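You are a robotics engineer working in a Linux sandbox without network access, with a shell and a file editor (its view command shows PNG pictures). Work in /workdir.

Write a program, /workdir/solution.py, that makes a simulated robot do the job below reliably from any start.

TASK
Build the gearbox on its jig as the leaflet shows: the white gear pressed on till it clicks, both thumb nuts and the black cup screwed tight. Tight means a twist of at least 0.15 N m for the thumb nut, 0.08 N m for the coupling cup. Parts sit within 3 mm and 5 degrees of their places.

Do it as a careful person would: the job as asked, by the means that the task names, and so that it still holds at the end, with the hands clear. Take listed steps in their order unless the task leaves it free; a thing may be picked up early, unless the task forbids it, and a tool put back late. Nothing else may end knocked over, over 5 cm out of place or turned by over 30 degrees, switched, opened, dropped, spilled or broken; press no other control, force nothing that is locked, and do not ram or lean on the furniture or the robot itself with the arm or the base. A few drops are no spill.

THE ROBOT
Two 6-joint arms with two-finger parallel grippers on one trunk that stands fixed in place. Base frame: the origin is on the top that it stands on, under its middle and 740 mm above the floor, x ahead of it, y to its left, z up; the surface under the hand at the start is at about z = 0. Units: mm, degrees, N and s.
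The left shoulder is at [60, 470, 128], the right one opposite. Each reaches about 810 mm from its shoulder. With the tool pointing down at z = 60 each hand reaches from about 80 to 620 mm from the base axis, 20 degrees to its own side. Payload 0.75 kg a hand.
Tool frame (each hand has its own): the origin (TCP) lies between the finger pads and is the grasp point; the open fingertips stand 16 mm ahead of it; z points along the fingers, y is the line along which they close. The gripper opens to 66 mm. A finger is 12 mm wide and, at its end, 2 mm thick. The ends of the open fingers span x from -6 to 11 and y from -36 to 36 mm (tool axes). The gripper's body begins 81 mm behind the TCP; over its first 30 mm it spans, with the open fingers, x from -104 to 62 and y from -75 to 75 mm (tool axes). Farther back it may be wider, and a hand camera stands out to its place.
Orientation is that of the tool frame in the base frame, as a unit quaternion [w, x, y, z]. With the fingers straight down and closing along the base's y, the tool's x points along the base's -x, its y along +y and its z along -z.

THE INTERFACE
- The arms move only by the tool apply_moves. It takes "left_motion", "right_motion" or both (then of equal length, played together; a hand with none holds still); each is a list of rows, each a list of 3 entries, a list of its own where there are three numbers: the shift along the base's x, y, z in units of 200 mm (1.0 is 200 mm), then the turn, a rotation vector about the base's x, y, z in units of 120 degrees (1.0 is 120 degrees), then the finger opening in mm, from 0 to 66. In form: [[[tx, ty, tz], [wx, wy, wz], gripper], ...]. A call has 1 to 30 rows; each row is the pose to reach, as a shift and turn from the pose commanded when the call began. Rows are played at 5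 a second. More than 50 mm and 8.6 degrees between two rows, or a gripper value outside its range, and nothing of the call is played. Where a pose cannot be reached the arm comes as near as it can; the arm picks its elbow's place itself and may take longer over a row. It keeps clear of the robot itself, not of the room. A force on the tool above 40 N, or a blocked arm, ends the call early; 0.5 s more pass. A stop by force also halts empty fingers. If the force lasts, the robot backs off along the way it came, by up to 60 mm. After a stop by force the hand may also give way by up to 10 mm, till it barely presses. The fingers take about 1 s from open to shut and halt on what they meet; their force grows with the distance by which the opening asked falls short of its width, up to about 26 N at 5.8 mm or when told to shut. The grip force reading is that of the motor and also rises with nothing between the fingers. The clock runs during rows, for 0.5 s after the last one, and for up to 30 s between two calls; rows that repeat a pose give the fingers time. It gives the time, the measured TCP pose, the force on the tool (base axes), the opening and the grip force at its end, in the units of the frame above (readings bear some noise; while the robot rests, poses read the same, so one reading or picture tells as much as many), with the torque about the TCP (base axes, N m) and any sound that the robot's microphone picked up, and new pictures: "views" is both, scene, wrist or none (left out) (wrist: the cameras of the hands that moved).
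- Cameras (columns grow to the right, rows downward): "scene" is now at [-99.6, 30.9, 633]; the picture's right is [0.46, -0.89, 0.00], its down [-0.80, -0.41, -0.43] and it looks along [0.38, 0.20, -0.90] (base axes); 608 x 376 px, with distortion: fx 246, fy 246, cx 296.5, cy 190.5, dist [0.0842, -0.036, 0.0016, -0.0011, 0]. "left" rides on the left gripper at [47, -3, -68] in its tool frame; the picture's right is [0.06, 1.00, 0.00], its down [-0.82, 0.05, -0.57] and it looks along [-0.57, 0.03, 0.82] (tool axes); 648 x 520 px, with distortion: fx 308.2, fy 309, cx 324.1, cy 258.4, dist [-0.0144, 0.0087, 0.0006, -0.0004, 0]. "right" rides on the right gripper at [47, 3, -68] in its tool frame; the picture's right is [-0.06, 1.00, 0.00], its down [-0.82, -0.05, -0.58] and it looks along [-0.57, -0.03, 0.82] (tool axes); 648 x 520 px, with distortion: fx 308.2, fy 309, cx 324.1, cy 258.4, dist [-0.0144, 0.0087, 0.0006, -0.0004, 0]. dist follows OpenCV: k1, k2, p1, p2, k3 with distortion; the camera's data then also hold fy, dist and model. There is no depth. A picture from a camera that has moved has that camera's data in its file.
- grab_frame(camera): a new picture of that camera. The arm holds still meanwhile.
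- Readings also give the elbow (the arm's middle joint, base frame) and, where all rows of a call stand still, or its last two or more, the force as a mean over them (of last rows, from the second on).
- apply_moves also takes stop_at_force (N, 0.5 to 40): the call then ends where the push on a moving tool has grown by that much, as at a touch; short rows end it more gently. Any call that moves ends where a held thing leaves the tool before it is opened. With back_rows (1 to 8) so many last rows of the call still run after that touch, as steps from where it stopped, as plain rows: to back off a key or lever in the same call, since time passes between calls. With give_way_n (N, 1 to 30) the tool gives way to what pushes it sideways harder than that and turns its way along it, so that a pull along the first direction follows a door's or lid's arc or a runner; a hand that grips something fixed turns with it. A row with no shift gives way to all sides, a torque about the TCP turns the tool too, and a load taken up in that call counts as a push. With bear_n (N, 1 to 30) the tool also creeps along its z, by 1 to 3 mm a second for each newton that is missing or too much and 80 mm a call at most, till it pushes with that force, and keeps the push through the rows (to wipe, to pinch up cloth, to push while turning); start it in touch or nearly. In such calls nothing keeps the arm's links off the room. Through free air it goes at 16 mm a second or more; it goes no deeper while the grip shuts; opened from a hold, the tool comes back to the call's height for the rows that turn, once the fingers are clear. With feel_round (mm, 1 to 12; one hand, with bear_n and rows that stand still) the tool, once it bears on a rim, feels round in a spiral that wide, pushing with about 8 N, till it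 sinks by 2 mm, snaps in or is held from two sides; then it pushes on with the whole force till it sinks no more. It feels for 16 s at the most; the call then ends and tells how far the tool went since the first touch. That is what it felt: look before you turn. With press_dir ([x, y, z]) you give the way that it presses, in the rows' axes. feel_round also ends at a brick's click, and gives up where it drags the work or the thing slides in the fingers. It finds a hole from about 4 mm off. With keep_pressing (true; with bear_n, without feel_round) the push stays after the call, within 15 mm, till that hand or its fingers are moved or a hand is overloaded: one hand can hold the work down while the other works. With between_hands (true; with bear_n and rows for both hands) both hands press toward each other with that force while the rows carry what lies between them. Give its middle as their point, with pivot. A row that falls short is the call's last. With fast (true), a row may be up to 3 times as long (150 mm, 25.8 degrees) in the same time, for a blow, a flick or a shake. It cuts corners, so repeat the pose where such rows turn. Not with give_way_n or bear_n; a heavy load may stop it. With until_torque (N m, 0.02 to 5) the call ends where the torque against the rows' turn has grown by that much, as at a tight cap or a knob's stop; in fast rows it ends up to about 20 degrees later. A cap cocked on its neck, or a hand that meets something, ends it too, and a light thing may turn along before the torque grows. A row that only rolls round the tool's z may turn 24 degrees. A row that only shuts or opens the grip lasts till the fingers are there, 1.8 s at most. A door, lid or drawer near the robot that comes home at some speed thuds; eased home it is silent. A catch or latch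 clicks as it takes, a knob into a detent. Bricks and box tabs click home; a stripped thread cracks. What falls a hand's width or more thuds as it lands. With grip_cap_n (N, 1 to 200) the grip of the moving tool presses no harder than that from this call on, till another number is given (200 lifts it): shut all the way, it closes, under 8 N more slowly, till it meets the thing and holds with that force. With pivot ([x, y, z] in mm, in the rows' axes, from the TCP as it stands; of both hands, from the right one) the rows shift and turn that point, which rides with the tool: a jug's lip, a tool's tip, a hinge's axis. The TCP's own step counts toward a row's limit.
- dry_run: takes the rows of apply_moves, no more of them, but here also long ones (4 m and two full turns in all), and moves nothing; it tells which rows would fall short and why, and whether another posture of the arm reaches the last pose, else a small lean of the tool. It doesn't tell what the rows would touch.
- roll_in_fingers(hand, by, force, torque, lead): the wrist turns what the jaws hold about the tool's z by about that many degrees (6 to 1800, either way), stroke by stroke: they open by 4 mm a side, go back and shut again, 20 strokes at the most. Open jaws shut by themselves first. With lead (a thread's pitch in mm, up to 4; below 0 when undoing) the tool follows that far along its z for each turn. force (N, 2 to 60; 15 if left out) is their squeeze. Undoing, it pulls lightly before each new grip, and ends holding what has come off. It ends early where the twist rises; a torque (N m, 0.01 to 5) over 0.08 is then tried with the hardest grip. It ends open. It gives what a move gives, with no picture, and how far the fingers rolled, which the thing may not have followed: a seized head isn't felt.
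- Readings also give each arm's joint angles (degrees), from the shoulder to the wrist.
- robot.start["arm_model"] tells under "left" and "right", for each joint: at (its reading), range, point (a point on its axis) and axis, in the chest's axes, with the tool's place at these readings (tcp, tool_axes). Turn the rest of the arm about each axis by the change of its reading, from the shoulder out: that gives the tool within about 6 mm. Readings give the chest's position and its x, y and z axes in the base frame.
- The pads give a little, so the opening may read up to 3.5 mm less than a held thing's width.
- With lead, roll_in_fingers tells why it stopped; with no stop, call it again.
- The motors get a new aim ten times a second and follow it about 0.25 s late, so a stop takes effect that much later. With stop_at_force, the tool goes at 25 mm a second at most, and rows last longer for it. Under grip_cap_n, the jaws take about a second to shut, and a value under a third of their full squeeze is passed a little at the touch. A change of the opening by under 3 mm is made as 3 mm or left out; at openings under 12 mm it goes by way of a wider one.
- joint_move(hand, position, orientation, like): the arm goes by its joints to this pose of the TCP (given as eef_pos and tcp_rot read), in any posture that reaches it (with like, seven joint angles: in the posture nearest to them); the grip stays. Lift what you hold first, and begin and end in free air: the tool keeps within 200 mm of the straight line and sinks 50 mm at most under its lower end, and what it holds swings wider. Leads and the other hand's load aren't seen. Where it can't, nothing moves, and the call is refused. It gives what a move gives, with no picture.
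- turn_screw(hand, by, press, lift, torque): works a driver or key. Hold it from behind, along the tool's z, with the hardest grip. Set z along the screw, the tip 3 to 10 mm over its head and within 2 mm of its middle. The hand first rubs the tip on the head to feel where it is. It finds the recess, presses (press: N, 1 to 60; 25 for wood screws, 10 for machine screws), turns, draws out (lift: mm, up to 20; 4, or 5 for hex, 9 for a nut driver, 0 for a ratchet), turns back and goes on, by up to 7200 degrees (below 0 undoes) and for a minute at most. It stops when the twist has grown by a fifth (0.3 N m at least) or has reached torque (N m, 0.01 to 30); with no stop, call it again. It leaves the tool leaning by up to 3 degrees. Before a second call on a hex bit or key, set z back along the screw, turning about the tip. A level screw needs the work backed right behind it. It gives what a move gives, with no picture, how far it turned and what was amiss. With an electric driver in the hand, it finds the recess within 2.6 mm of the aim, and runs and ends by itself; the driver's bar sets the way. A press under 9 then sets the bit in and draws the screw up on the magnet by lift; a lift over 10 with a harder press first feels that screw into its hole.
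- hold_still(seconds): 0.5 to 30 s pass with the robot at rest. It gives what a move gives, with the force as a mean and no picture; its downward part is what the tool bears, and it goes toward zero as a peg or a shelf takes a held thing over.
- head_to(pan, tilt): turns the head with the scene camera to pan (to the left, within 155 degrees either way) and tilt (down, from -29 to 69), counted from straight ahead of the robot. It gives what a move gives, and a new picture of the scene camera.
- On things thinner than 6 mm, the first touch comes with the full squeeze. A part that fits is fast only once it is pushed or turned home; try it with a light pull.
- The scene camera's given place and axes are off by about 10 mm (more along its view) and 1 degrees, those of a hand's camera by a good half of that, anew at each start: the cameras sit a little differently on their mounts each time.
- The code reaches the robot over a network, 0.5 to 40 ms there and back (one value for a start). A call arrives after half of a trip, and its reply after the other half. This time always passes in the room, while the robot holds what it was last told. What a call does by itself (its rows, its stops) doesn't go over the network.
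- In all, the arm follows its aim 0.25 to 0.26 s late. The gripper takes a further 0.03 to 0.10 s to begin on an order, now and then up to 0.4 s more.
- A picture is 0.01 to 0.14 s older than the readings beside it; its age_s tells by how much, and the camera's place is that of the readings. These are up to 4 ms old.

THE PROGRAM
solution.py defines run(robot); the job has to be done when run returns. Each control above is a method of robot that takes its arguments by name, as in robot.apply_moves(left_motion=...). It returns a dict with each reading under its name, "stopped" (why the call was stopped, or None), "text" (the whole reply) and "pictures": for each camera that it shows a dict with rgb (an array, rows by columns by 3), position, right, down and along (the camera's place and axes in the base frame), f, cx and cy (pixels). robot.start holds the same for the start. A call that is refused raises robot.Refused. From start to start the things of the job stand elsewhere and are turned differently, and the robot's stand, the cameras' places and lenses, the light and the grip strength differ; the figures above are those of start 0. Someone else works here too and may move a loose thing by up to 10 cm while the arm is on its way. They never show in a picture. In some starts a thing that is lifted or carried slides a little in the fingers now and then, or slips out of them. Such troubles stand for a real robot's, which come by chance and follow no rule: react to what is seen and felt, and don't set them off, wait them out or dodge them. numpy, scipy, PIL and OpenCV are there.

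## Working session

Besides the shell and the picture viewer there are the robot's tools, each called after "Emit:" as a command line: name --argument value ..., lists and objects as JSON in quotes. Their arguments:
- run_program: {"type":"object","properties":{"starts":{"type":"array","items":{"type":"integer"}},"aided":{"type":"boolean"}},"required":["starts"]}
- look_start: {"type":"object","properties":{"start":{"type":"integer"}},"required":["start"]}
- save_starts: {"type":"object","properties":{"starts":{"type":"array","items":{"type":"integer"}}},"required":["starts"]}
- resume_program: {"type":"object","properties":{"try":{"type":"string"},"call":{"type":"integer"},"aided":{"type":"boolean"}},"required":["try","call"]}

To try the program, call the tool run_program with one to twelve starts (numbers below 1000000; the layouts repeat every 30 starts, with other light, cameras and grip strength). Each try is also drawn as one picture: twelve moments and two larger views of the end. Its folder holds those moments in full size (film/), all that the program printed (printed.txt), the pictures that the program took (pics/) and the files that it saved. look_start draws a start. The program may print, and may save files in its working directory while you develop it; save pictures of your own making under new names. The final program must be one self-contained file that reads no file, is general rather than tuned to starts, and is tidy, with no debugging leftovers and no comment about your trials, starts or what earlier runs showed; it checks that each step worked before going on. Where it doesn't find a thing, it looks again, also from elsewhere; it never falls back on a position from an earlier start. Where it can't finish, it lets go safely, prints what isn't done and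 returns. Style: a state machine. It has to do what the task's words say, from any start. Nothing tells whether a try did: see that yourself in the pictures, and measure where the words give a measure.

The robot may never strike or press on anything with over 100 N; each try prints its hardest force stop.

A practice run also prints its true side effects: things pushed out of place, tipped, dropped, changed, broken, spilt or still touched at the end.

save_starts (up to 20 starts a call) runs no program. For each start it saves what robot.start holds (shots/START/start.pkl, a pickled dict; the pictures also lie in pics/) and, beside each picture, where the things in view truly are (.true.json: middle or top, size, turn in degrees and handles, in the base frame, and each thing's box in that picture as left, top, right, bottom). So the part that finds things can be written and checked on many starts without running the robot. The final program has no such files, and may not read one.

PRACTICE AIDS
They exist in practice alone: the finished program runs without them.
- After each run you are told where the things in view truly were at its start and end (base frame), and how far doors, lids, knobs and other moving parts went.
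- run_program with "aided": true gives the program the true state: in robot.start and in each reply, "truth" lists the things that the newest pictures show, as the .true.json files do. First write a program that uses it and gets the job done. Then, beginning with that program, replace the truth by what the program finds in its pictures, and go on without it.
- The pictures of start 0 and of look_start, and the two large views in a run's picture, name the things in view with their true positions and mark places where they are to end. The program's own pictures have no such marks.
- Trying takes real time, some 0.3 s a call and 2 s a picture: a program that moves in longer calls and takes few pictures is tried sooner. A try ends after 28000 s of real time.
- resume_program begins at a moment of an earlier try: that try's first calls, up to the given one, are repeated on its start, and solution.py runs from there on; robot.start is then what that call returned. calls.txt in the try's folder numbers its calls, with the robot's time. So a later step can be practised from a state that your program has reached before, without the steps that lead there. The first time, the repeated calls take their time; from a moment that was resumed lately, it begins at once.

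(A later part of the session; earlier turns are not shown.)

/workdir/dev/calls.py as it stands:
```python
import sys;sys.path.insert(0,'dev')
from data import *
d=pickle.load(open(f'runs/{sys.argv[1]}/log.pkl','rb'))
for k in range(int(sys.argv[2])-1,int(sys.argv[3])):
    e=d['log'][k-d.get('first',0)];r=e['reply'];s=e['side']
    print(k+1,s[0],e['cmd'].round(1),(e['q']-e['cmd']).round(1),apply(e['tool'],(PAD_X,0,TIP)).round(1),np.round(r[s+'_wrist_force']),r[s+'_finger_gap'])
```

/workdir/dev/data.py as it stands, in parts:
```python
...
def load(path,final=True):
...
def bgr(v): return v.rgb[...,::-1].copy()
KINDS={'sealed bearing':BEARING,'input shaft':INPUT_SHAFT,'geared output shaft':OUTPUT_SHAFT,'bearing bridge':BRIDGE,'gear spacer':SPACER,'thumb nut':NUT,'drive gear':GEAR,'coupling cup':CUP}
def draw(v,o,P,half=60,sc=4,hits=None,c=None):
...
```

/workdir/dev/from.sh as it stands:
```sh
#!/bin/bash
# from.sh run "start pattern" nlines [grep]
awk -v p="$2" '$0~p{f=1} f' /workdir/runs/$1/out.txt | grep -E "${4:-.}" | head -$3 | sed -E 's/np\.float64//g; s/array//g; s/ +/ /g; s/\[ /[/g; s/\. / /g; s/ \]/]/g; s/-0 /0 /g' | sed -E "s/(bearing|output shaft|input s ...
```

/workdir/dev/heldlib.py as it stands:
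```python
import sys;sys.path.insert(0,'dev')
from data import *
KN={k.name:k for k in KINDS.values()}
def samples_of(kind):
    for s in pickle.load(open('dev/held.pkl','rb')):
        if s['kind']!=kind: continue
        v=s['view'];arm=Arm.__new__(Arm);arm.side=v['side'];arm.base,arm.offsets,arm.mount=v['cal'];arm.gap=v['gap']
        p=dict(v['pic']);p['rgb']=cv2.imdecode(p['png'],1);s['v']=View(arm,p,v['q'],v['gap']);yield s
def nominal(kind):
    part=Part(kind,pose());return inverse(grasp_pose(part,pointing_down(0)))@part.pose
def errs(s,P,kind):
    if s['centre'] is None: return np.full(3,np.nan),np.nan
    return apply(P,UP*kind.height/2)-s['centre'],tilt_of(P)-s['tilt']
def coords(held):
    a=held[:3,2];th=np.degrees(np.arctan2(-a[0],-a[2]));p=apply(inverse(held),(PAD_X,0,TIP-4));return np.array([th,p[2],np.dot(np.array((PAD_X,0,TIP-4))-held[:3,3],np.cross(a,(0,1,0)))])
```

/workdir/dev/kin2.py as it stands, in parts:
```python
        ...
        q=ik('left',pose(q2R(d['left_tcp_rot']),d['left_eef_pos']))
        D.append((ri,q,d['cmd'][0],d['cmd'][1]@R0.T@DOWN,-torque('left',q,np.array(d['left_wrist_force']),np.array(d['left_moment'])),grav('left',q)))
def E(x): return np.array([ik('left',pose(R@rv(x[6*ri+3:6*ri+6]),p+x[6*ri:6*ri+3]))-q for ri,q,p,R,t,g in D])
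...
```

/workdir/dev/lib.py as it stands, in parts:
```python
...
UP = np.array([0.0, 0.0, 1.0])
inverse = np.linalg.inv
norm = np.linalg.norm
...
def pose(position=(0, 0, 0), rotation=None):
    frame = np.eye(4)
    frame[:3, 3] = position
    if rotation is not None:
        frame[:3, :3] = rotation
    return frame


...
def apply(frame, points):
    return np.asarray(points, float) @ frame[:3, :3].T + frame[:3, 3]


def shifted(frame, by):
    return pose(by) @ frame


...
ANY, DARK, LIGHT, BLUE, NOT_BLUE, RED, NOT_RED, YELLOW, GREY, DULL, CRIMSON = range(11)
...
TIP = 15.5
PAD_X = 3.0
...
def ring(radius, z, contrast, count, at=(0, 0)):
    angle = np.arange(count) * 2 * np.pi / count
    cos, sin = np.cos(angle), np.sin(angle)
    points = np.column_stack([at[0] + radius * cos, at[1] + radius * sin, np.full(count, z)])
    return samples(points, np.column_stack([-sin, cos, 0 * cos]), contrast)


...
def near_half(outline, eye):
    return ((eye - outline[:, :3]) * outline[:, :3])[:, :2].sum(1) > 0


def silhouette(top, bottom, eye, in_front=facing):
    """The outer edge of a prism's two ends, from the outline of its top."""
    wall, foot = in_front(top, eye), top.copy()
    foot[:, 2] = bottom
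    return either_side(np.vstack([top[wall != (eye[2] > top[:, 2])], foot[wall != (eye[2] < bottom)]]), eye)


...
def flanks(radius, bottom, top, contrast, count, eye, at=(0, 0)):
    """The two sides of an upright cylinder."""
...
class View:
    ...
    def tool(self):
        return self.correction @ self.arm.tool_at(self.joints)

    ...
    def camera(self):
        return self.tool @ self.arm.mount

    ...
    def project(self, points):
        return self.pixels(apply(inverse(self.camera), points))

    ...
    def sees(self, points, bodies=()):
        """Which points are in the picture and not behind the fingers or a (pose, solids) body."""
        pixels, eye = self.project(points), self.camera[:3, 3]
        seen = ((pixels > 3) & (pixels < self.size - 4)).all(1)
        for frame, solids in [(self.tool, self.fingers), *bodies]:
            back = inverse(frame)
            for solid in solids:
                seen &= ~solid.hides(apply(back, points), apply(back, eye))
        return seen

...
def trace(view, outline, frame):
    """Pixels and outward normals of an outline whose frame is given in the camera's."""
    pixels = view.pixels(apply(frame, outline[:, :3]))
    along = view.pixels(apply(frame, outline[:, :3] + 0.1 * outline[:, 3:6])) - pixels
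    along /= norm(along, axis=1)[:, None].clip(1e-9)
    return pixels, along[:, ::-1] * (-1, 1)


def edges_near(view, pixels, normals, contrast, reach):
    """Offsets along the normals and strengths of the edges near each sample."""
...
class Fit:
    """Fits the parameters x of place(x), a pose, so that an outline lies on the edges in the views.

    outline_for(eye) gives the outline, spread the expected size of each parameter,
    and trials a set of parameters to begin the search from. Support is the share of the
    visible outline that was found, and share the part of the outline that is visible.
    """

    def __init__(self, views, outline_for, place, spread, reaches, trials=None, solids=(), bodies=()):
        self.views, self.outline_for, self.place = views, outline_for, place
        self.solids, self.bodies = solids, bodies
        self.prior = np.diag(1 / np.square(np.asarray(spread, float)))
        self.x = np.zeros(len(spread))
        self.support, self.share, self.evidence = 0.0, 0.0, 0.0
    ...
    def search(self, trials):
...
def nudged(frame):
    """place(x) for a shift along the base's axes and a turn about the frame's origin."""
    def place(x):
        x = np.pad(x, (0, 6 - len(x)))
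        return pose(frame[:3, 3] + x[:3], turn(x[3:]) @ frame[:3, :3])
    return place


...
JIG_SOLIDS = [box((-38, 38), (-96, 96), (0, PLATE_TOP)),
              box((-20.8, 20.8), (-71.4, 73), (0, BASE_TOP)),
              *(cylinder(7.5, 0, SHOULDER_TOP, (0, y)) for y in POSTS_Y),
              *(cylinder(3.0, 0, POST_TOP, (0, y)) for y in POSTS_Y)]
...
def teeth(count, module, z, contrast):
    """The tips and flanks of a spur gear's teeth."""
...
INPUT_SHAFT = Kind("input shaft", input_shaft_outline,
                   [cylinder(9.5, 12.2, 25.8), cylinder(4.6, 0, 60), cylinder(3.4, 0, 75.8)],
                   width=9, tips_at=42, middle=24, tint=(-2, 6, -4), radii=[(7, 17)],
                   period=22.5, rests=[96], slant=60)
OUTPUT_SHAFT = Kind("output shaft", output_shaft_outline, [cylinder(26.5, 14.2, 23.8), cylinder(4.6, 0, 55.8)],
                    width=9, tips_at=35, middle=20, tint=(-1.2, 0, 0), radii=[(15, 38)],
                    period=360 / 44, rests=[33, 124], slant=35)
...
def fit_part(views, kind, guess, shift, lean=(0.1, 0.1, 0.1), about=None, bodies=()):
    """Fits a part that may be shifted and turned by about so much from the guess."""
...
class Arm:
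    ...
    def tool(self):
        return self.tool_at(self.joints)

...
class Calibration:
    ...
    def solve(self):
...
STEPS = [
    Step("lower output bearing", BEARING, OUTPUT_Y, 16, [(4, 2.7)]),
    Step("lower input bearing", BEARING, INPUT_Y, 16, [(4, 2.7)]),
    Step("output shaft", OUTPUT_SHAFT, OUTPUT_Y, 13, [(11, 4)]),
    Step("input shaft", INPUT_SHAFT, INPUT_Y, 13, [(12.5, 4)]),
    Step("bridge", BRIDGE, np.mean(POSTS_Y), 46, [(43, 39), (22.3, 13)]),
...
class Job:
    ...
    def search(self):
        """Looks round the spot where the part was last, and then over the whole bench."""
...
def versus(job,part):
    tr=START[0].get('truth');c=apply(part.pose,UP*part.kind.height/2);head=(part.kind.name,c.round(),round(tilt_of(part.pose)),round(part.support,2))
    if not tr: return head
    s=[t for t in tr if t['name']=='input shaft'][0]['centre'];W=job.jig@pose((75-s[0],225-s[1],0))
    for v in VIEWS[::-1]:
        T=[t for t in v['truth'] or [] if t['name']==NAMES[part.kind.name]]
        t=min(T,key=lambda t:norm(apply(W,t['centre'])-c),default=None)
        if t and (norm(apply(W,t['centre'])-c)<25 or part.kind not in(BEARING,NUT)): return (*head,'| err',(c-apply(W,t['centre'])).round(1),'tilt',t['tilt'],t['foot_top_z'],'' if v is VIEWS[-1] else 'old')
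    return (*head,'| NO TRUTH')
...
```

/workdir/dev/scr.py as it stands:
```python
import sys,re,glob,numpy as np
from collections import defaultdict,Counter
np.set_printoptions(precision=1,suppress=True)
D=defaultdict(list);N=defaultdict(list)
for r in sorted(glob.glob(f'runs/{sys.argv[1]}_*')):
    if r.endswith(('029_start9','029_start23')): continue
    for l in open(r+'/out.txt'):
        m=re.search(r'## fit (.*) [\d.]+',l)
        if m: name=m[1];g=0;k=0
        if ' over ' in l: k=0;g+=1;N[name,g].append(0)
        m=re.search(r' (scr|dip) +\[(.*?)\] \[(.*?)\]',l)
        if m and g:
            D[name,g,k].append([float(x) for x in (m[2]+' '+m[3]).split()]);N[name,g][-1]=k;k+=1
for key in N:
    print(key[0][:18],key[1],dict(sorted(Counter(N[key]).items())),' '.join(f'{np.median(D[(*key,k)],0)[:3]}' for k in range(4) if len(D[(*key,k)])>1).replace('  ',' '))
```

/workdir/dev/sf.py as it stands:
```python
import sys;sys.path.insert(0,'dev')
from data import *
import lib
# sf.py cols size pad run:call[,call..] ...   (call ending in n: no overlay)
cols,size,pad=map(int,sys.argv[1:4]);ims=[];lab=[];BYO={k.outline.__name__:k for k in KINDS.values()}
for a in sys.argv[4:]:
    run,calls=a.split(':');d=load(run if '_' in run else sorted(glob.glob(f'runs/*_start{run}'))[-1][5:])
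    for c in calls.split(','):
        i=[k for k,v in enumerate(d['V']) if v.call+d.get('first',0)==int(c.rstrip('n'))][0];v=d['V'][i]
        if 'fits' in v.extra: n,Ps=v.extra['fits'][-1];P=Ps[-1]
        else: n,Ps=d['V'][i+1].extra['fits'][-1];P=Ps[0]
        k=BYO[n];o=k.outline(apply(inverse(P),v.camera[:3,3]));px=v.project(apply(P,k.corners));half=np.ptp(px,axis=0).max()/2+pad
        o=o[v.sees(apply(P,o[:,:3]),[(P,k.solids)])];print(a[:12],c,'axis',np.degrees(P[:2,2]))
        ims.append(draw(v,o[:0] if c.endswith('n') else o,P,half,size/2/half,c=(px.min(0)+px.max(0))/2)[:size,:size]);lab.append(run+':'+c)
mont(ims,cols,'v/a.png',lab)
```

```bash
cd /workdir && export OMP_NUM_THREADS=1 && cat > dev/ins.py <<'E'
import sys,re,glob,numpy as np
name=sys.argv[2] if len(sys.argv)>2 else 'input shaft'
for r in sorted(glob.glob(f'runs/{sys.argv[1]}_*')):
    out=[];on=False
    for l in open(r+'/out.txt'):
        if '##' in l:
            on=f'fit {name}' in l
            if on: out.append('\n   |')
        if not on: continue
        m=re.search(r' (scr|dip) +\[(.*?)\] \[(.*?)\]',l)
        if m: p=np.array(m[2].split(),float);out.append(f"{m[1][0]}({p[0]:.0f},{p[1]:.0f},{p[2]:.0f})")
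        m=re.search(r'held \S+ \[(.*?)\] (\S+) .*?\] (\d+) 1.0(?: \| err \[(.*?)\] tilt (\d+) \[(\d+))?',l)
        if m: p=np.array(m[1].split(),float);out.append(f"h{p[4]:+.0f}:{m[3]}/{m[5]}z{m[6] and int(m[6])-13}")
        if 'SETBACK' in l: out.append('SWUNG' if 'swung' in l else 'STUCK' if 'go down' in l else 'X')
    print(r[14:],' '.join(out).replace('-0,','0,')[5:])
E
python dev/ins.py 032; echo; python dev/ins.py 029
```

```text
1  h-0:0/1z18 d(1,0,12) s(0,0,7) h-0:1/1z6 s(-1,2,3) h-1:2/1z1
11  h+0:0/1z18 d(0,1,14) s(2,1,11) h-0:0/1z11 s(-1,3,4) h-2:2/2z3 s(0,4,2) h-5:6/4z1 s(0,3,5) h-1:7/6z0 s(-1,4,5) h+0:6/9z0
12  h-0:0/2z19 d(-1,0,13) s(2,0,11) h-0:0/1z11 s(-1,2,6) h-2:2/2z6 s(-1,3,4) h-11:12/5z3 SWUNG 
   | h+5:5/5z19 d(-1,1,14) s(1,0,13) h+1:2/2z12 s(-1,2,4) h-0:2/2z3 s(-2,5,5) h-0:2/2z3 s(-2,4,5) h+0:3/3z3 s(-2,3,5) h+0:4/4z3 s(-3,2,5) h-0:5/5z3 STUCK 
   | h+0:1/1z15 d(0,0,15) s(-1,1,15) h+0:1/1z13 s(-1,2,9) h+0:1/1z7 s(-5,3,6) h-0:2/3z3 s(-3,2,6) h-0:3/4z3 s(-3,3,6) h+0:4/4z3 s(-2,3,5) h-0:5/5z2 STUCK 
   | h-0:0/0z16 d(1,0,15) s(-1,0,14) h+0:1/4z12 s(-2,2,6) h+1:2/4z3 s(-3,5,6) h+1:4/5z3 s(-2,3,5) h+1:6/6z2 s(-1,2,5) h-0:6/7z2 s(-1,2,4) h-0:6/7z1
15  h-0:0/0z18 d(-1,-1,12) s(0,0,9) h-0:0/0z8 s(-1,2,6) h-1:1/1z4 s(-1,3,2) h-1:1/2z0
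16  h-0:0/0z18 d(-1,0,13) s(0,0,10) h+0:0/1z9 s(-1,2,1) h-2:1/0z0
17  h-0:0/0z18 d(-2,1,12) s(1,0,9) h+0:0/1z8 s(0,2,2) h-1:1/0z0
18  h-0:0/0z19 d(-1,0,13) s(0,-2,12) h-0:1/1z11 s(-1,5,6) h-5:5/5z4 s(-1,2,5) h-0:5/7z3 s(-1,4,4) h-5:9/7z2 SWUNG 
   | h-2:4/4z13 s(-1,3,6) h-5:7/6z4 s(0,3,8) h-2:8/8z2 SWUNG 
   | h+1:2/2z17 d(0,-1,14) s(-1,1,11) h-0:0/3z11 s(-3,2,10) h+6:6/7z10 s(-2,1,12) h+15:21/22z8 SWUNG 
   | h+0:1/1z16 d(-1,-1,13) s(1,0,12) h+1:1/2z10 s(-1,3,5) h-6:4/1z3 s(-1,2,5) h+1:3/2z0
23  h-0:0/0z17 d(-1,-1,13) s(0,0,11) h+0:0/0z10 s(-1,2,2) h-2:1/1z1
28  h-0:0/0z19 d(0,1,13) s(0,1,9) h-0:0/0z8 s(-1,2,5) h-2:1/1z3 s(-1,3,2) h-3:4/3z0
3  h-0:0/0z18 d(-1,0,12) s(0,0,7) h-0:1/1z6 s(-1,1,4) h-1:1/0z3 s(-1,2,1) h-2:3/2z0
4  h+0:1/1z19 d(0,0,13) s(0,1,7) h+0:0/1z7 s(-1,2,3) h-2:1/2z3
6  h-0:0/0z18 d(0,0,14) s(-1,0,12) h-0:0/0z11 s(-2,3,12) h+0:1/1z11 s(-3,3,12) h+1:2/2z11 s(-3,3,12) h+2:4/5z10 STUCK 
   | h-0:1/1z17 d(1,0,15) s(0,1,10) h-0:0/0z8 s(-1,3,5) h-2:2/2z3 s(-1,3,3) h-3:5/4z1

0  h-0:0/0z19 d(1,-1,13) s(0,0,7) h-0:0/0z6 s(-1,3,2) h-0:0/2z0
10  h-0:0/0z17 d(0,1,13) s(0,1,8) h-0:0/0z7 s(-1,2,4) h-1:0/1z3 s(-1,5,2) h+0:1/4z0
13  h+0:0/1z18 d(1,0,13) s(1,0,12) h+0:0/1z10 s(-1,2,1) h+6:6/1z0
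14  h-0:0/0z20 d(-1,0,11) s(0,1,6) h-0:0/0z5 s(-1,2,2) h+7:8/1z1
2  h-0:0/0z18 d(0,-1,13) s(0,0,8) h-0:1/1z7 s(-1,2,3) h-4:4/2z2
21  h-0:0/0z18 d(0,0,13) s(0,0,10) h+0:1/0z10 s(0,4,3) h-0:1/4z2
23  h+29:29/29z3 
   | h+12:12/3z0 
   | h-18:18/35z12 
   | h-7:7/17z9 d(3,3,12) s(-5,0,8) h-34:33/31z3 SWUNG 
   | h-0:0/1z11 d(-1,3,6) s(-1,4,6) h+1:2/0z0 s(-2,9,7) h-8:5/4z0 s(-1,3,7) h-9:13/6z0 SWUNG 
   | h+5:6/7z13 X 
   | h-5:4/5z11 d(1,1,16) s(-1,3,14) h-1:1/13z8 s(-4,2,8) h+1:2/22z4 s(-7,5,6) h-0:3/23z4 s(-10,6,6) h-0:4/24z4 s(-13,8,6) h+28:32/24z4 SWUNG 
   | h-30:30/10z15 
   | h+1:2/20z14 d(-1,1,12) s(1,-1,9) h+0:1/22z4 s(-2,2,9) h+0:1/23z4 s(-4,4,9) h+1:3/22z4 s(-6,6,8) h-0:3/22z4 s(-9,8,8) h-0:3/22z4 STUCK 
   | h+0:1/18z12 d(1,-1,14) s(1,0,9) h-0:1/18z4 s(-1,3,9) h-2:2/19z4 s(-3,3,8) h-1:2/20z4 s(-5,2,8) h+0:1/20z4 s(-8,4,8) h-0:2/20z4 STUCK 
   | h-0:1/20z13 d(0,1,13) s(1,1,8) h-0:1/19z4 s(-1,3,8) h+20:20/21z4 SWUNG 
   | h+4:5/2z17 d(-1,1,12) s(0,1,11) h-1:1/3z10 s(-2,2,6) h-2:2/2z5 s(-3,4,4) h+0:2/5z2 s(-5,7,4) h-7:7/7z2 s(-3,3,3) h-2:8/9z1 SWUNG
24  h+8:8/1z19 d(0,-1,14) s(-1,-1,11) h-31:32/0z10 SWUNG 
   | h-9:8/31z17 
   | h+31:31/40z19 
   | h+8:8/9z15 
   | h+0:1/1z17 d(-1,0,12) s(0,-1,8) h-6:6/2z6 s(-1,0,1) h+6:1/0z0
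5  h-0:0/0z19 d(0,0,13) s(0,1,9) h-0:0/0z8 s(-1,2,5) h-0:0/1z4 s(-1,5,3) h-1:1/5z1
7  h-0:0/0z17 d(0,0,13) s(-1,0,8) h-0:0/0z7 s(-1,2,4) h-1:1/2z2
8  h-0:0/0z18 d(0,0,13) s(0,1,9) h+0:0/0z8 s(0,2,1) h+6:6/1z0
9  h+23:24/6z22 
   | h-24:24/17z22 
   | h-0:0/6z24 d(0,-1,13) s(0,1,8) h-1:1/7z11 s(-3,4,7) h-0:1/7z10 s(-5,6,7) h+8:9/8z10 s(-8,8,3) h-8:6/9z6 
   | h+8:8/1z25 d(0,1,15) s(-1,1,11) h-8:8/8z17 SWUNG 
   | h+4:4/0z23 d(-1,1,12) s(5,1,10) h-0:1/4z10 s(1,2,10) h+7:8/3z11 SWUNG 
   | h-7:7/12z17 d(-1,0,12) s(0,2,9) h+7:8/3z10 SWUNG 
   | h+0:1/11z19 d(0,0,15) s(-1,-1,11) h-1:1/12z10 s(-1,4,10) h-6:6/11z9 s(0,4,8) h-1:6/11z9 s(-1,6,9) h+0:5/10z9 s(-3,8,9) h+0:4/9z9 STUCK 
   | h+0:1/5z18 d(0,1,15) s(1,-1,12) h+1:1/6z11 s(0,5,11) h-0:1/5z10 s(-4,3,11) h+2:4/3z10 s(-2,0,11) h-0:4/1z11 STUCK 
   | h-0:1/3z17 d(-1,-1,14) s(1,-2,11) h-0:1/5z11 s(-1,5,10) h+6:7/2z11 s(-2,2,12) h-1:6/1z11 s(-1,2,11) h+0:7/2z11 SWUNG 
   | h-1:0/5z17 d(0,0,14) s(1,1,10) h-0:1/6z10 s(-2,3,10) h-0:1/3z10 s(-3,2,10) h+6:8/1z11 SWUNG 
   | h-0:0/7z16 d(0,0,14) s(0,2,11) h+7:7/5z10 s(-3,3,12) h-5:2/2z11 s(-2,2,11) h-0:3/2z11 s(-2,0,6) h+6:10/4z5 SWUNG 
   | h+0:0/8z15 d(0,1,12) s(2,-1,9) h-1:1/9z7 s(-2,2,3) h+1:1/8z2
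```

```bash
cd /workdir && export OMP_NUM_THREADS=1 && python dev/ins.py 032 "output shaft" | cut -c1-170; cat > dev/t11.py <<'E'
import sys;sys.path.insert(0,'dev')
from data import *
for s in sys.argv[1:]:
    d=load('032_start'+s);J=d['jig'];print('==',s)
    for v in d['V']:
        if v.tag=='fit input shaft' and 'fits' in v.extra:
            P=v.extra['fits'][-1][1][-1]
            bodies=[(J@st.seat,st.kind.solids) for st in STEPS[:3]]+[(P,INPUT_SHAFT.solids)]
            f=Fit([v],jig_outline,nudged(J),3*np.array([0.7, 0.7, 0.6, 0.15, 0.15, 0.2]),(8,6,4,3,2,1.5),None,JIG_SOLIDS,bodies)
            seat=f.pose@STEPS[3].seat;Q=inverse(seat)@P;T=inverse(seat)@v.tool
            t=[t for t in v.truth if t['name']=='input shaft'][0];b=[t['centre'] for t in v.truth if t['name']=='sealed bearing' and norm(np.subtract(t['centre'][:2],apply(inverse(d['W']),seat[:3,3])[:2]))<8]
            e=d['log'][v.call-1]
            print(v.call,'jig',f.x[:3].round(1),round(f.support,2),'foot',Q[:3,3].round(1),'ax',np.degrees(Q[:2,2]).round(),'tip',apply(T,(PAD_X,0,TIP-4)).round(1),'z',np.degrees(T[:2,2]).round(),'true',t['tilt'],t['foot_top_z'][0]-13,'F',np.round(e['reply']['left_wrist_force']))
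E
python dev/t11.py 12 3 | sed -E 's/ +/ /g; s/\[ /[/g; s/\. / /g; s/ \]/]/g' | head -32
```

```text
1  h-0:0/1z14 d(-1,1,12) s(0,0,9) h-0:0/1z8 s(-1,3,1) h-3:3/2z-1
11  h-0:0/0z16 d(0,0,11) s(0,1,6) h-0:0/0z5 s(0,2,1) h-1:1/1z0
12  h-0:0/1z15 d(0,1,11) s(1,0,6) h-0:0/0z5 s(-1,2,3) h-1:1/1z1
15  h-0:0/0z17 d(0,0,12) s(0,1,9) h-1:1/1z8 s(-1,3,2) h-4:5/4z-2
16  h-0:0/1z15 d(0,0,12) s(0,1,7) h-0:0/1z5 s(-1,1,4) h-1:0/1z2
17  h-0:0/0z17 d(1,-1,13) s(0,0,8) h+0:0/0z6 s(-1,2,4) h-0:1/1z2
18  h+0:0/1z18 d(0,0,11) s(0,0,7) h+0:1/1z5 s(-1,3,1) h-2:1/1z0
23  h-0:0/1z16 d(1,-1,12) s(0,0,8) h+0:0/1z6 s(-1,1,4) h-0:0/1z2
28  h+0:0/1z15 d(0,0,12) s(0,0,7) h-0:1/0z5 s(-1,1,3) h-1:1/1z1
3  h-0:0/0z17 d(0,0,12) s(0,0,8) h-0:0/1z6 s(-2,2,2) h-4:3/3z-1
4  h-0:0/1z15 d(0,1,11) s(0,1,7) h-0:0/0z6 s(-1,2,2) h-1:1/1z0
6  h-0:0/1z15 d(0,0,12) s(0,1,7) h+0:0/0z5 s(-1,2,2) h-1:1/0z0
== 12
165 jig [-0 0.2 -0] 0.88 foot [0.8 -0.7 19.4] ax [-0 0.] tip [0.4 -0.8 64.2] z [1 -1.] true 2 19.0 F [7 -6 0.]
170 jig [-0 0.3 0.2] 0.87 foot [1.2 -0.2 11] ax [-0 -0.] tip [0.8 -0.8 55.6] z [1 -1.] true 1 11.0 F [6 -5 9.]
172 jig [0.1 0.3 -0] 0.85 foot [-0.5 0.9 6.3] ax [-1 1.] tip [-1.6 1.4 50.7] z [0 -0.] true 2 6.0 F [2 1 2.]
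174 jig [-0.1 0.3 0] 0.87 foot [-0.8 -3.6 4.8] ax [-1 12.] tip [-1.8 3.2 48.3] z [0 0.] true 5 3.0 F [0 2 3.]
180 jig [-0 0.3 0] 0.87 foot [-1.1 1.7 20.4] ax [1 -5.] tip [-0.4 -2.5 64.2] z [-1 12.] true 5 19.0 F [1 -1 -2.]
188 jig [-0 -0.1 -0.1] 0.83 foot [-0.1 1.7 13.1] ax [0 -2.] tip [0 0.1 57] z [0 7.] true 2 12.0 F [2 -3 2.]
190 jig [-0.2 -0.1 0.1] 0.82 foot [-0.9 2.3 4.7] ax [1 -2.] tip [-0.6 0.4 48.4] z [0 7.] true 2 3.0 F [-0 1 1.]
192 jig [0.2 0.1 0] 0.81 foot [-2.4 4.5 5.3] ax [1 -2.] tip [-2.2 2.3 48.6] z [-0 8.] true 2 3.0 F [-3 3 4.]
194 jig [0 0.1 -0.2] 0.78 foot [-2.7 4.5 5.5] ax [1 -3.] tip [-1.8 1.4 48.4] z [-1 9.] true 3 3.0 F [3 0 6.]
196 jig [-0.1 -0.1 0.1] 0.81 foot [-2.4 3.3 5.5] ax [1 -4.] tip [-1.2 -0.3 48.3] z [-2 10.] true 4 3.0 F [-1 3 4.]
198 jig [-0.2 -0.1 0.1] 0.81 foot [-2.6 2.5 5.5] ax [3 -4.] tip [-0.7 -1.3 48.1] z [-2 10.] true 5 3.0 F [-3 4 5.]
204 jig [0.1 -0.2 -0.3] 0.82 foot [-0.4 0.4 17.6] ax [-0 -0.] tip [-0.7 -0.7 60.4] z [0 6.] true 1 15.0 F [3 -5 -1.]
208 jig [0.1 0.1 -0.3] 0.83 foot [-0.9 1 14.7] ax [0 -1.] tip [-0.5 -0.2 57.6] z [-1 6.] true 1 13.0 F [5 -4 7.]
210 jig [0.2 0 -0.2] 0.83 foot [-0.4 1.8 9.2] ax [0 -1.] tip [-0.2 0.1 52.1] z [-1 6.] true 1 7.0 F [1 0 2.]
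212 jig [0.1 -0.1 0] 0.83 foot [-5 3.1 5.7] ax [1 -2.] tip [-4 0.8 48.6] z [-1 7.] true 3 3.0 F [2 -2 5.]
214 jig [0 -0.4 -0] 0.81 foot [-3.7 2.2 5.7] ax [3 -2.] tip [-2 -0.4 48.4] z [-2 8.] true 4 3.0 F [-4 4 1.]
216 jig [0 -0 -0.] 0.83 foot [-2.3 2.3 5.4] ax [2 -3.] tip [-0.6 -0.9 48.2] z [-3 8.] true 4 3.0 F [-3 1 6.]
218 jig [-0.1 0.1 0.1] 0.81 foot [-2.1 2.2 5.3] ax [4 -3.] tip [0.3 -1.2 47.8] z [-3 9.] true 5 2.0 F [-3 2 6.]
224 jig [0 -0.1 0] 0.83 foot [-1.6 0.4 18.5] ax [-0 0.] tip [-1.5 -0.4 61.2] z [0 6.] true 0 16.0 F [-3 3 -4.]
231 jig [-0 0.1 -0.4] 0.84 foot [-1.8 0.6 14.6] ax [1 -1.] tip [-1.3 -1.6 57] z [0 6.] true 4 12.0 F [0 -1 3.]
233 jig [0 -0.2 0.1] 0.83 foot [-1.3 2.6 5.7] ax [0 -2.] tip [-1.2 -0.5 47.9] z [-0 7.] true 4 3.0 F [-2 2 1.]
235 jig [-0.1 0 0] 0.81 foot [-3.4 5.2 6.2] ax [1 -4.] tip [-2.6 1 48.3] z [-1 7.] true 5 3.0 F [-1 1 5.]
237 jig [-0.3 -0.1 -0.2] 0.84 foot [-2.3 3.3 5.8] ax [2 -5.] tip [-0.6 -1.9 47.7] z [-1 8.] true 6 2.0 F [-0 0 5.]
239 jig [0.2 -0.1 -0.3] 0.83 foot [-1.3 2.1 5.1] ax [2 -6.] tip [0.5 -3.4 46.8] z [-2 8.] true 7 2.0 F [1 1 6.]
241 jig [0.1 -0.1 -0.3] 0.85 foot [-0.9 1.8 4.3] ax [2 -6.] tip [0.8 -4 45.9] z [-2 9.] true 7 1.0 F [-3 5 4.]
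== 3
148 jig [-0.2 0.2 0.5] 0.93 foot [-0.3 -1.4 19.7] ax [0 0.] tip [-0.2 -1.3 64.1] z [-0 0.] true 0 18.0 F [3 -2 -3.]
153 jig [-0.4 -0.1 0.3] 0.91 foot [-0.4 0.6 7.7] ax [0 -0.] tip [-0.1 0.5 52] z [-1 1.] true 1 6.0 F [4 -2 3.]
155 jig [-0.2 -0.2 0.6] 0.92 foot [-0.5 0.9 4.1] ax [0 1.] tip [-0.6 1.3 48.3] z [-1 1.] true 0 3.0 F [3 -1 3.]
157 jig [-0.3 -0.1 0.3] 0.91 foot [-0.4 0.8 1.7] ax [0 2.] tip [-0.3 2.5 45.8] z [-1 1.] true 2 0.0 F [3 -2 2.]
```

```bash
cd /workdir && export OMP_NUM_THREADS=1 && cat > dev/t12.py <<'E'
from heldlib import *
def comps(eye):
    a=ring(5.95, 31.3, LIGHT, 40);b=ring(4.8, 60, ANY, 24);t=teeth(16, 1.25, 26, ANY)
    return dict(collar=a[near_half(a,eye)],shoulder=b[near_half(b,eye)],top=ring(3.5,76,ANY,24),tips=t[0::3],flank=np.vstack([t[1::3],t[2::3]]),pin=flanks(11.1, 12, 26, ANY, 5, eye),thread=flanks(4.15, 61, 75, GREY, 6, eye))
def comps2(eye):
    t=teeth(44, 1.25, 24.6, DARK)
    return dict(tips=silhouette(t[0::3],14.8,eye,near_half),flank=silhouette(np.vstack([t[1::3],t[2::3]]),14.8,eye,near_half),top=ring(3.7,57,ANY,32),stem=flanks(4.8, 32, 56, ANY, 10, eye))
for kind,C in((INPUT_SHAFT,comps),(OUTPUT_SHAFT,comps2)):
  R={};Z=[]
  for s in samples_of(kind.name):
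    v=s['v']
    if s['tilt'] is None or s['tilt']>2 or not s['tag'].startswith('fit') or s['run']<'032' : continue
    P=v.tool@s['held'];e,dt=errs(s,P,kind)
    if abs(dt)>2: continue
    eye=v.camera[:3,3];ray=apply(P,UP*kind.height*0.6)-eye;G=shifted(P,-ray*e[2]/ray[2]);about=pose(apply(G,UP*40))
    f=fit_part([v],kind,G,(1,1,0.01),(2,2,0.1),about);P=f.pose
    g=f
    for k in range(3): g=fit_part([v],kind,g.pose,(2,2,3),(2,2,0.1),about)
    Z.append((e[2],(g.pose-P)[2,3],f.support,g.support))
    eye=apply(inverse(P),v.camera[:3,3])
    for n,o in C(eye).items():
        if not len(o): continue
        o=o[v.sees(apply(P,o[:,:3]),[(P,kind.solids)])]
        if len(o)<3: continue
        px,nr=trace(v,o,inverse(v.camera)@P);off,st=edges_near(v,px,nr,o[:,6],2.5);b=st.argmax(1);ok=st.max(1)>0;off=off[np.arange(len(o)),b]
        out=np.cross(o[:,3:6],UP) if abs(o[0,5])<0.5 else o[:,:3]*(1,1,0)/norm(o[:,:2],axis=1)[:,None]
        sr=((v.project(apply(P,o[:,:3]+0.1*out))-px)*nr).sum(1)*10;sz=((v.project(apply(P,o[:,:3]+0.1*UP))-px)*nr).sum(1)*10
        R.setdefault(n,[]).append(np.column_stack([off,sr,sz])[ok])
  Z=np.array(Z);print(kind.name,len(Z),'run err, free err, sups',np.percentile(Z,[10,50,90],axis=0).T.round(2).tolist())
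  for n,r in R.items():
    r=np.vstack(r);w=np.ones(len(r))
    for k in range(8):
        A=r[:,1:]*w[:,None];x=np.linalg.solve(A.T@r[:,1:]+np.eye(2)*3,A.T@r[:,0]);w=1/(1+((r[:,0]-r[:,1:]@x)/0.6)**2)
    print('  ',n,len(r),'dr,dz',x.round(2),'mad px',np.median(abs(r[:,0]-r[:,1:]@x)).round(2))
E
python dev/t12.py; python dev/sf.py 4 300 6 12:172,174,174n,192
```

```text
input shaft 52 run err, free err, sups [[0.35, 1.17, 1.73], [1.01, 1.53, 2.23], [0.59, 0.76, 0.83], [0.61, 0.8, 0.84]]
   collar 749 dr,dz [0.3  0.61] mad px 0.23
   shoulder 410 dr,dz [ 0.17 -0.11] mad px 0.28
   top 1126 dr,dz [0.1  0.13] mad px 0.27
   tips 397 dr,dz [0.06 0.32] mad px 0.34
   flank 830 dr,dz [0.02 0.36] mad px 0.28
   pin 505 dr,dz [0.06 0.  ] mad px 0.39
   thread 62 dr,dz [ 0.02 -0.  ] mad px 1.44
output shaft 34 run err, free err, sups [[-0.01, 0.53, 1.07], [-0.01, 0.52, 1.06], [0.69, 0.77, 0.84], [0.7, 0.79, 0.84]]
   tips 905 dr,dz [0.09 0.12] mad px 0.29
   flank 1219 dr,dz [0.01 0.17] mad px 0.25
   top 1034 dr,dz [0.04 0.08] mad px 0.21
   stem 453 dr,dz [ 0.04 -0.  ] mad px 0.19
12:172,174,1 172 axis [-0.97  1.29]
12:172,174,1 174 axis [-0.66 11.8 ]
12:172,174,1 174n axis [-0.66 11.8 ]
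12:172,174,1 192 axis [ 0.44 -2.18]
```

View /workdir/v/a.png

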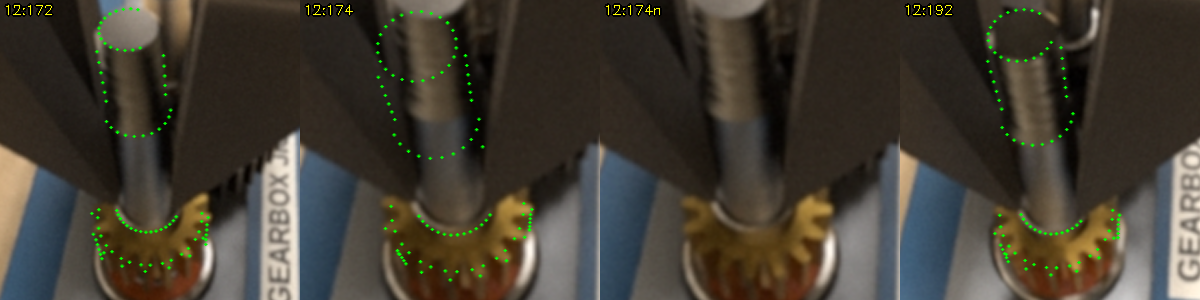

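```bash
cd /workdir && export OMP_NUM_THREADS=1 && python dev/scr.py 032; python dev/calls.py 032_start3 149 157; python dev/calls.py 032_start28 163 175 | cut -c1-140; dev/from.sh 032_start4 "check input shaft" 5 check
```

```text
lower output beari 1 {1: 8, 2: 4} [0. 0.3 4. ] [0.2 0.2 2. ] [-0.3 0.5 1.5]
lower input bearin 1 {0: 1, 1: 9, 2: 1, 4: 1} [-0.4 0.5 3.9] [0.2 0.1 1.8] [-0.6 1.2 2.4]
output shaft 1 {2: 12} [ 0.2 0.3 11.9] [0.2 0.4 7.1] [-0.8 2.1 2. ]
input shaft 1 {2: 5, 3: 7, 4: 2, 5: 1, 6: 3} [-0.6 0. 13.2] [-0.1 0.3 10.8] [-1.1 2.1 4.9] [-1.3 2.7 4.8]
bridge 1 {1: 7, 2: 5} [ 0.4 -0.2 44.1] [-0.  0.7 38.8] [-2.5 1.5 33. ]
bridge 2 {2: 7, 3: 5} [ 0.3 0.1 23.3] [-0.2 0.2 19.3] [-0.3 0.2 12.5] [-0.5 0. 10.2]
first thumb nut 1 {1: 7, 2: 5, 4: 1} [-0.2 -0.1 13.8] [ 0.1 -0.4 9.8] [ 0.1 -0.4 7. ]
second thumb nut 1 {1: 5, 2: 7, 4: 1} [ 0.2 -0.1 15.6] [ 0.1 -0. 10.4] [-0.1 0.3 7.2]
upper output beari 1 {1: 2, 2: 4, 3: 4, 6: 2} [-0.2 -0. 16.5] [ 0.2 0.2 12. ] [-1.3 1.2 5.6] [-0.6 0.7 2.2]
upper input bearin 1 {1: 6, 2: 5, 4: 1} [-0.2 -0.3 35.6] [-0.3 -0.2 30.8] [-1.7 1.4 26.1]
upper input bearin 2 {1: 1, 2: 10} [-0.2 -0.1 19.7] [ 0.2 0.4 15.3] [-1.2 0.7 9.7]
upper input bearin 3 {1: 8, 2: 1, 4: 2} [-0.6 0.5 4.5] [-0.1 0.5 2.4] [-0.3 0.5 2.8] [-0.2 0.5 2.8]
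spacer 1 {1: 9} [-0.3 -0.1 26.9] [-0.5 1. 21.9]
spacer 2 {1: 2, 2: 7} [-0.2 0.2 10.8] [-0.6 0.8 5.2] [-1.2 0.9 0.8]
white gear 1 {2: 3, 3: 6} [-0.1 -0.1 19.3] [-0.3 0.6 13.8] [-1.6 0.9 7.1] [-1.2 1.  3.4]
black cup 1 {1: 9} [-0.2 0. 10.2] [-0.2 0.4 5.6]
upper output beari 2 {1: 6} [-0.5 0.4 4.1] [-0.2 0.2 2. ]
149 l [-34.4  -0.3 117.8   0.2  59.1  52.5] [0.  0.3 0.8 0.1 0.1 0.1] [324.  292.8  68.8] [ 1. -1. -2.] 8.6
150 l [-34.4  -0.3 117.8   0.2  59.1  52.5] [-0.1  0.3  0.8  0.2 -0.2 -0.4] [324.8 292.2  68.8] [ 0. -1. -4.] 8.6
151 l [-34.4   0.8 117.8   0.3  59.   52.3] [-0.  -0.3  0.8 -0.2  0.   0.1] [323.2 291.9  66.1] [-5.  4. -0.] 8.6
152 l [-34.2   0.6 118.4  -0.1  57.9  52.9] [0.  0.4 0.7 0.  0.  0. ] [324.2 292.5  61.2] [ 4. -2.  3.] 8.6
153 l [-34.2   0.6 118.4  -0.1  57.9  52.9] [ 0.   0.4  0.8  0.  -0.   0. ] [324.1 292.6  61.1] [ 4. -2.  3.] 8.6
154 l [-34.1   1.1 118.5  -0.   57.7  52.7] [0.  0.4 0.7 0.  0.  0. ] [323.8 293.3  57.8] [ 3. -1.  3.] 8.6
155 l [-34.1   1.1 118.5  -0.   57.7  52.7] [ 0.   0.4  0.7 -0.  -0.   0. ] [323.8 293.3  57.7] [ 3. -1.  3.] 8.6
156 l [-34.    1.5 118.6  -0.   57.6  53. ] [0.  0.4 0.7 0.  0.  0. ] [323.8 294.5  54.9] [ 3. -0.  3.] 8.6
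157 l [-34.    1.5 118.6  -0.   57.6  53. ] [ 0.   0.4  0.7 -0.   0.   0.1] [323.8 294.5  54.9] [ 3. -2.  2.] 8.6
163 l [-39.8   6.1 109.4   0.6  64.2  53.1] [ 0.1  0.4  0.7 -0.1 -0.   0.2] [337.1 240.8  69.9] [ 3. -3. -3.] 8.5
164 l [-39.8   7.1 109.4   0.6  64.2  53.2] [ 0.  -0.3  0.7  0.1  0.  -0. ] [337.2 241.5  67.9] [-5.  4. -0.] 8.5
165 l [-39.8   6.6 110.    0.7  63.4  53.1] [0.  0.4 0.8 0.  0.  0. ] [336.7 242.   63.7] [-2.  3.  2.] 8.5
166 l [-39.8   6.6 110.    0.7  63.4  53.1] [0.  0.4 0.8 0.  0.  0. ] [336.7 242.   63.7] [-3.  2.  1.] 8.5
167 l [-39.9   7.2 110.1   0.9  63.2  52.8] [0.  0.4 0.7 0.  0.  0. ] [336.  242.4  59.4] [0. 1. 3.] 8.5
168 l [-39.9   7.2 110.1   0.9  63.2  52.8] [0.  0.5 0.7 0.  0.  0. ] [335.9 242.5  59.2] [-0.  1.  4.] 8.5
169 l [-39.7   7.7 110.2   1.   63.2  52.9] [0.  0.4 0.7 0.  0.  0. ] [336.2 244.3  56.1] [1. 0. 3.] 8.5
170 l [-39.7   7.7 110.2   1.   63.2  52.9] [ 0.   0.5  0.7 -0.1 -0.   0. ] [336.2 244.3  56. ] [1. 0. 4.] 8.5
171 l [-39.7   7.7 110.2   1.   63.2  52.9] [-0.2  0.5  1.  -0.1  0.  -0.2] [333.8 243.9  54.9] [ 2. -1.  3.] 17.5
172 l [-39.7   3.9 105.1   1.   71.6  52.9] [-0.1  1.5  1.9 -0.2  0.3 -0.2] [330.1 247.   92.5] [ 2. -0. -8.] 17.5
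173 l [-39.6   1.2 101.7   1.1  76.1  53. ] [-0.3  1.6  1.8 -0.3  0.5 -0.3] [331.8 245.7 126.2] [ 1. -1. -7.] 66.1
174 l [-39.6   1.2 101.7   1.1  76.1  53. ] [-0.3  1.6  1.8 -0.3  0.5 -0.3] [331.8 245.7 126.5] [ 1. -1. -8.] 66.1
175 l [-46.4 -10.  127.3  13.4  45.8 -31. ] [ 0.6 -0.5  1.6 -1.9 -0.9  1.7] [310.  250.5  87.8] [ 1. -0.  6.] 66.1
[162] ## check input shaft 367.5
[166] check [-0.38 0.3 0.09] 0.26 0.76 [327 241 51.] 0 1.0 | err [-0.2 0.2 -0] tilt 0 [13.0 89.0] 
[223] ## check bridge 504.7
[227] check [-0.6 -0.02 0.18] 0.44 0.63 [326 220 50.] 0 1.0 | err [-0.6 0.1 -1.9] tilt 0 [46.0 58.0] 
[249] ## check first thumb nut 559.0
```

```bash
cd /workdir && for r in runs/029_* runs/032_*; do echo -n "${r:5}: "; sort $r/printed.txt | sed -E 's/the part //; s/the fingers //' | uniq -c | grep -v "is built" | awk '{$1=$1};1' | cut -c1-70 | tr '\n' ';'; echo; done
```

```text
029_start0: 1 second thumb nut: stopped in row 6 (left hand): the held thing left ;
029_start10: 
029_start13: 
029_start14: 1 black cup: stopped in row 11 (right hand): the held thing left the t;1 upper output bearing: isn't where it was;
029_start2: 1 first thumb nut: stopped in row 3 (left hand): the force on the tool;
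029_start21: 1 bridge: stopped in row 7 (left hand): the held thing left the tool; ;
029_start23: 1 Not done: input shaft, bridge, first thumb nut, second thumb nut, up;1 input shaft: stopped in row 8 (left hand): the force on the tool pas;2 input shaft: doesn't go down;5 input shaft: the shaft has swung in the fingers;
029_start24: 1 black cup: stopped in row 7 (left hand): the held thing left the too;1 input shaft: the shaft has swung in the fingers;
029_start5: 
029_start7: 
029_start8: 2 black cup: stopped in row 5 (left hand): the force on the tool passe;1 black cup: stopped in row 6 (left hand): the held thing left the too;1 bridge: isn't where it was;1 output shaft: isn't where it was;
029_start9: 1 Not done: input shaft, bridge, first thumb nut, second thumb nut, up;1 input shaft: 3.1 mm high, 4.4 mm aside, 2 degrees askew;2 input shaft: doesn't go down;1 input shaft: isn't at its seat;6 input shaft: the shaft has swung in the fingers;
032_start1: 1 output shaft: isn't where it was;
032_start11: 1 Not done: upper input bearing, spacer, white gear, black cup;
032_start12: 2 input shaft: doesn't go down;1 input shaft: the shaft has swung in the fingers;1 lower input bearing: isn't where it was;
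032_start15: 1 bridge: don't get down beside the part;1 upper input bearing: doesn't go down;
032_start16: 1 Not done: spacer, white gear, black cup;1 first thumb nut: doesn't go down;1 second thumb nut: doesn't go down;12 spacer: don't get down beside the part;
032_start17: 
032_start18: 1 Not done: spacer, white gear, black cup;3 input shaft: the shaft has swung in the fingers;
032_start23: 
032_start28: 
032_start3: 
032_start4: 
032_start6: 1 input shaft: doesn't go down;1 lower output bearing: isn't where it was;
```

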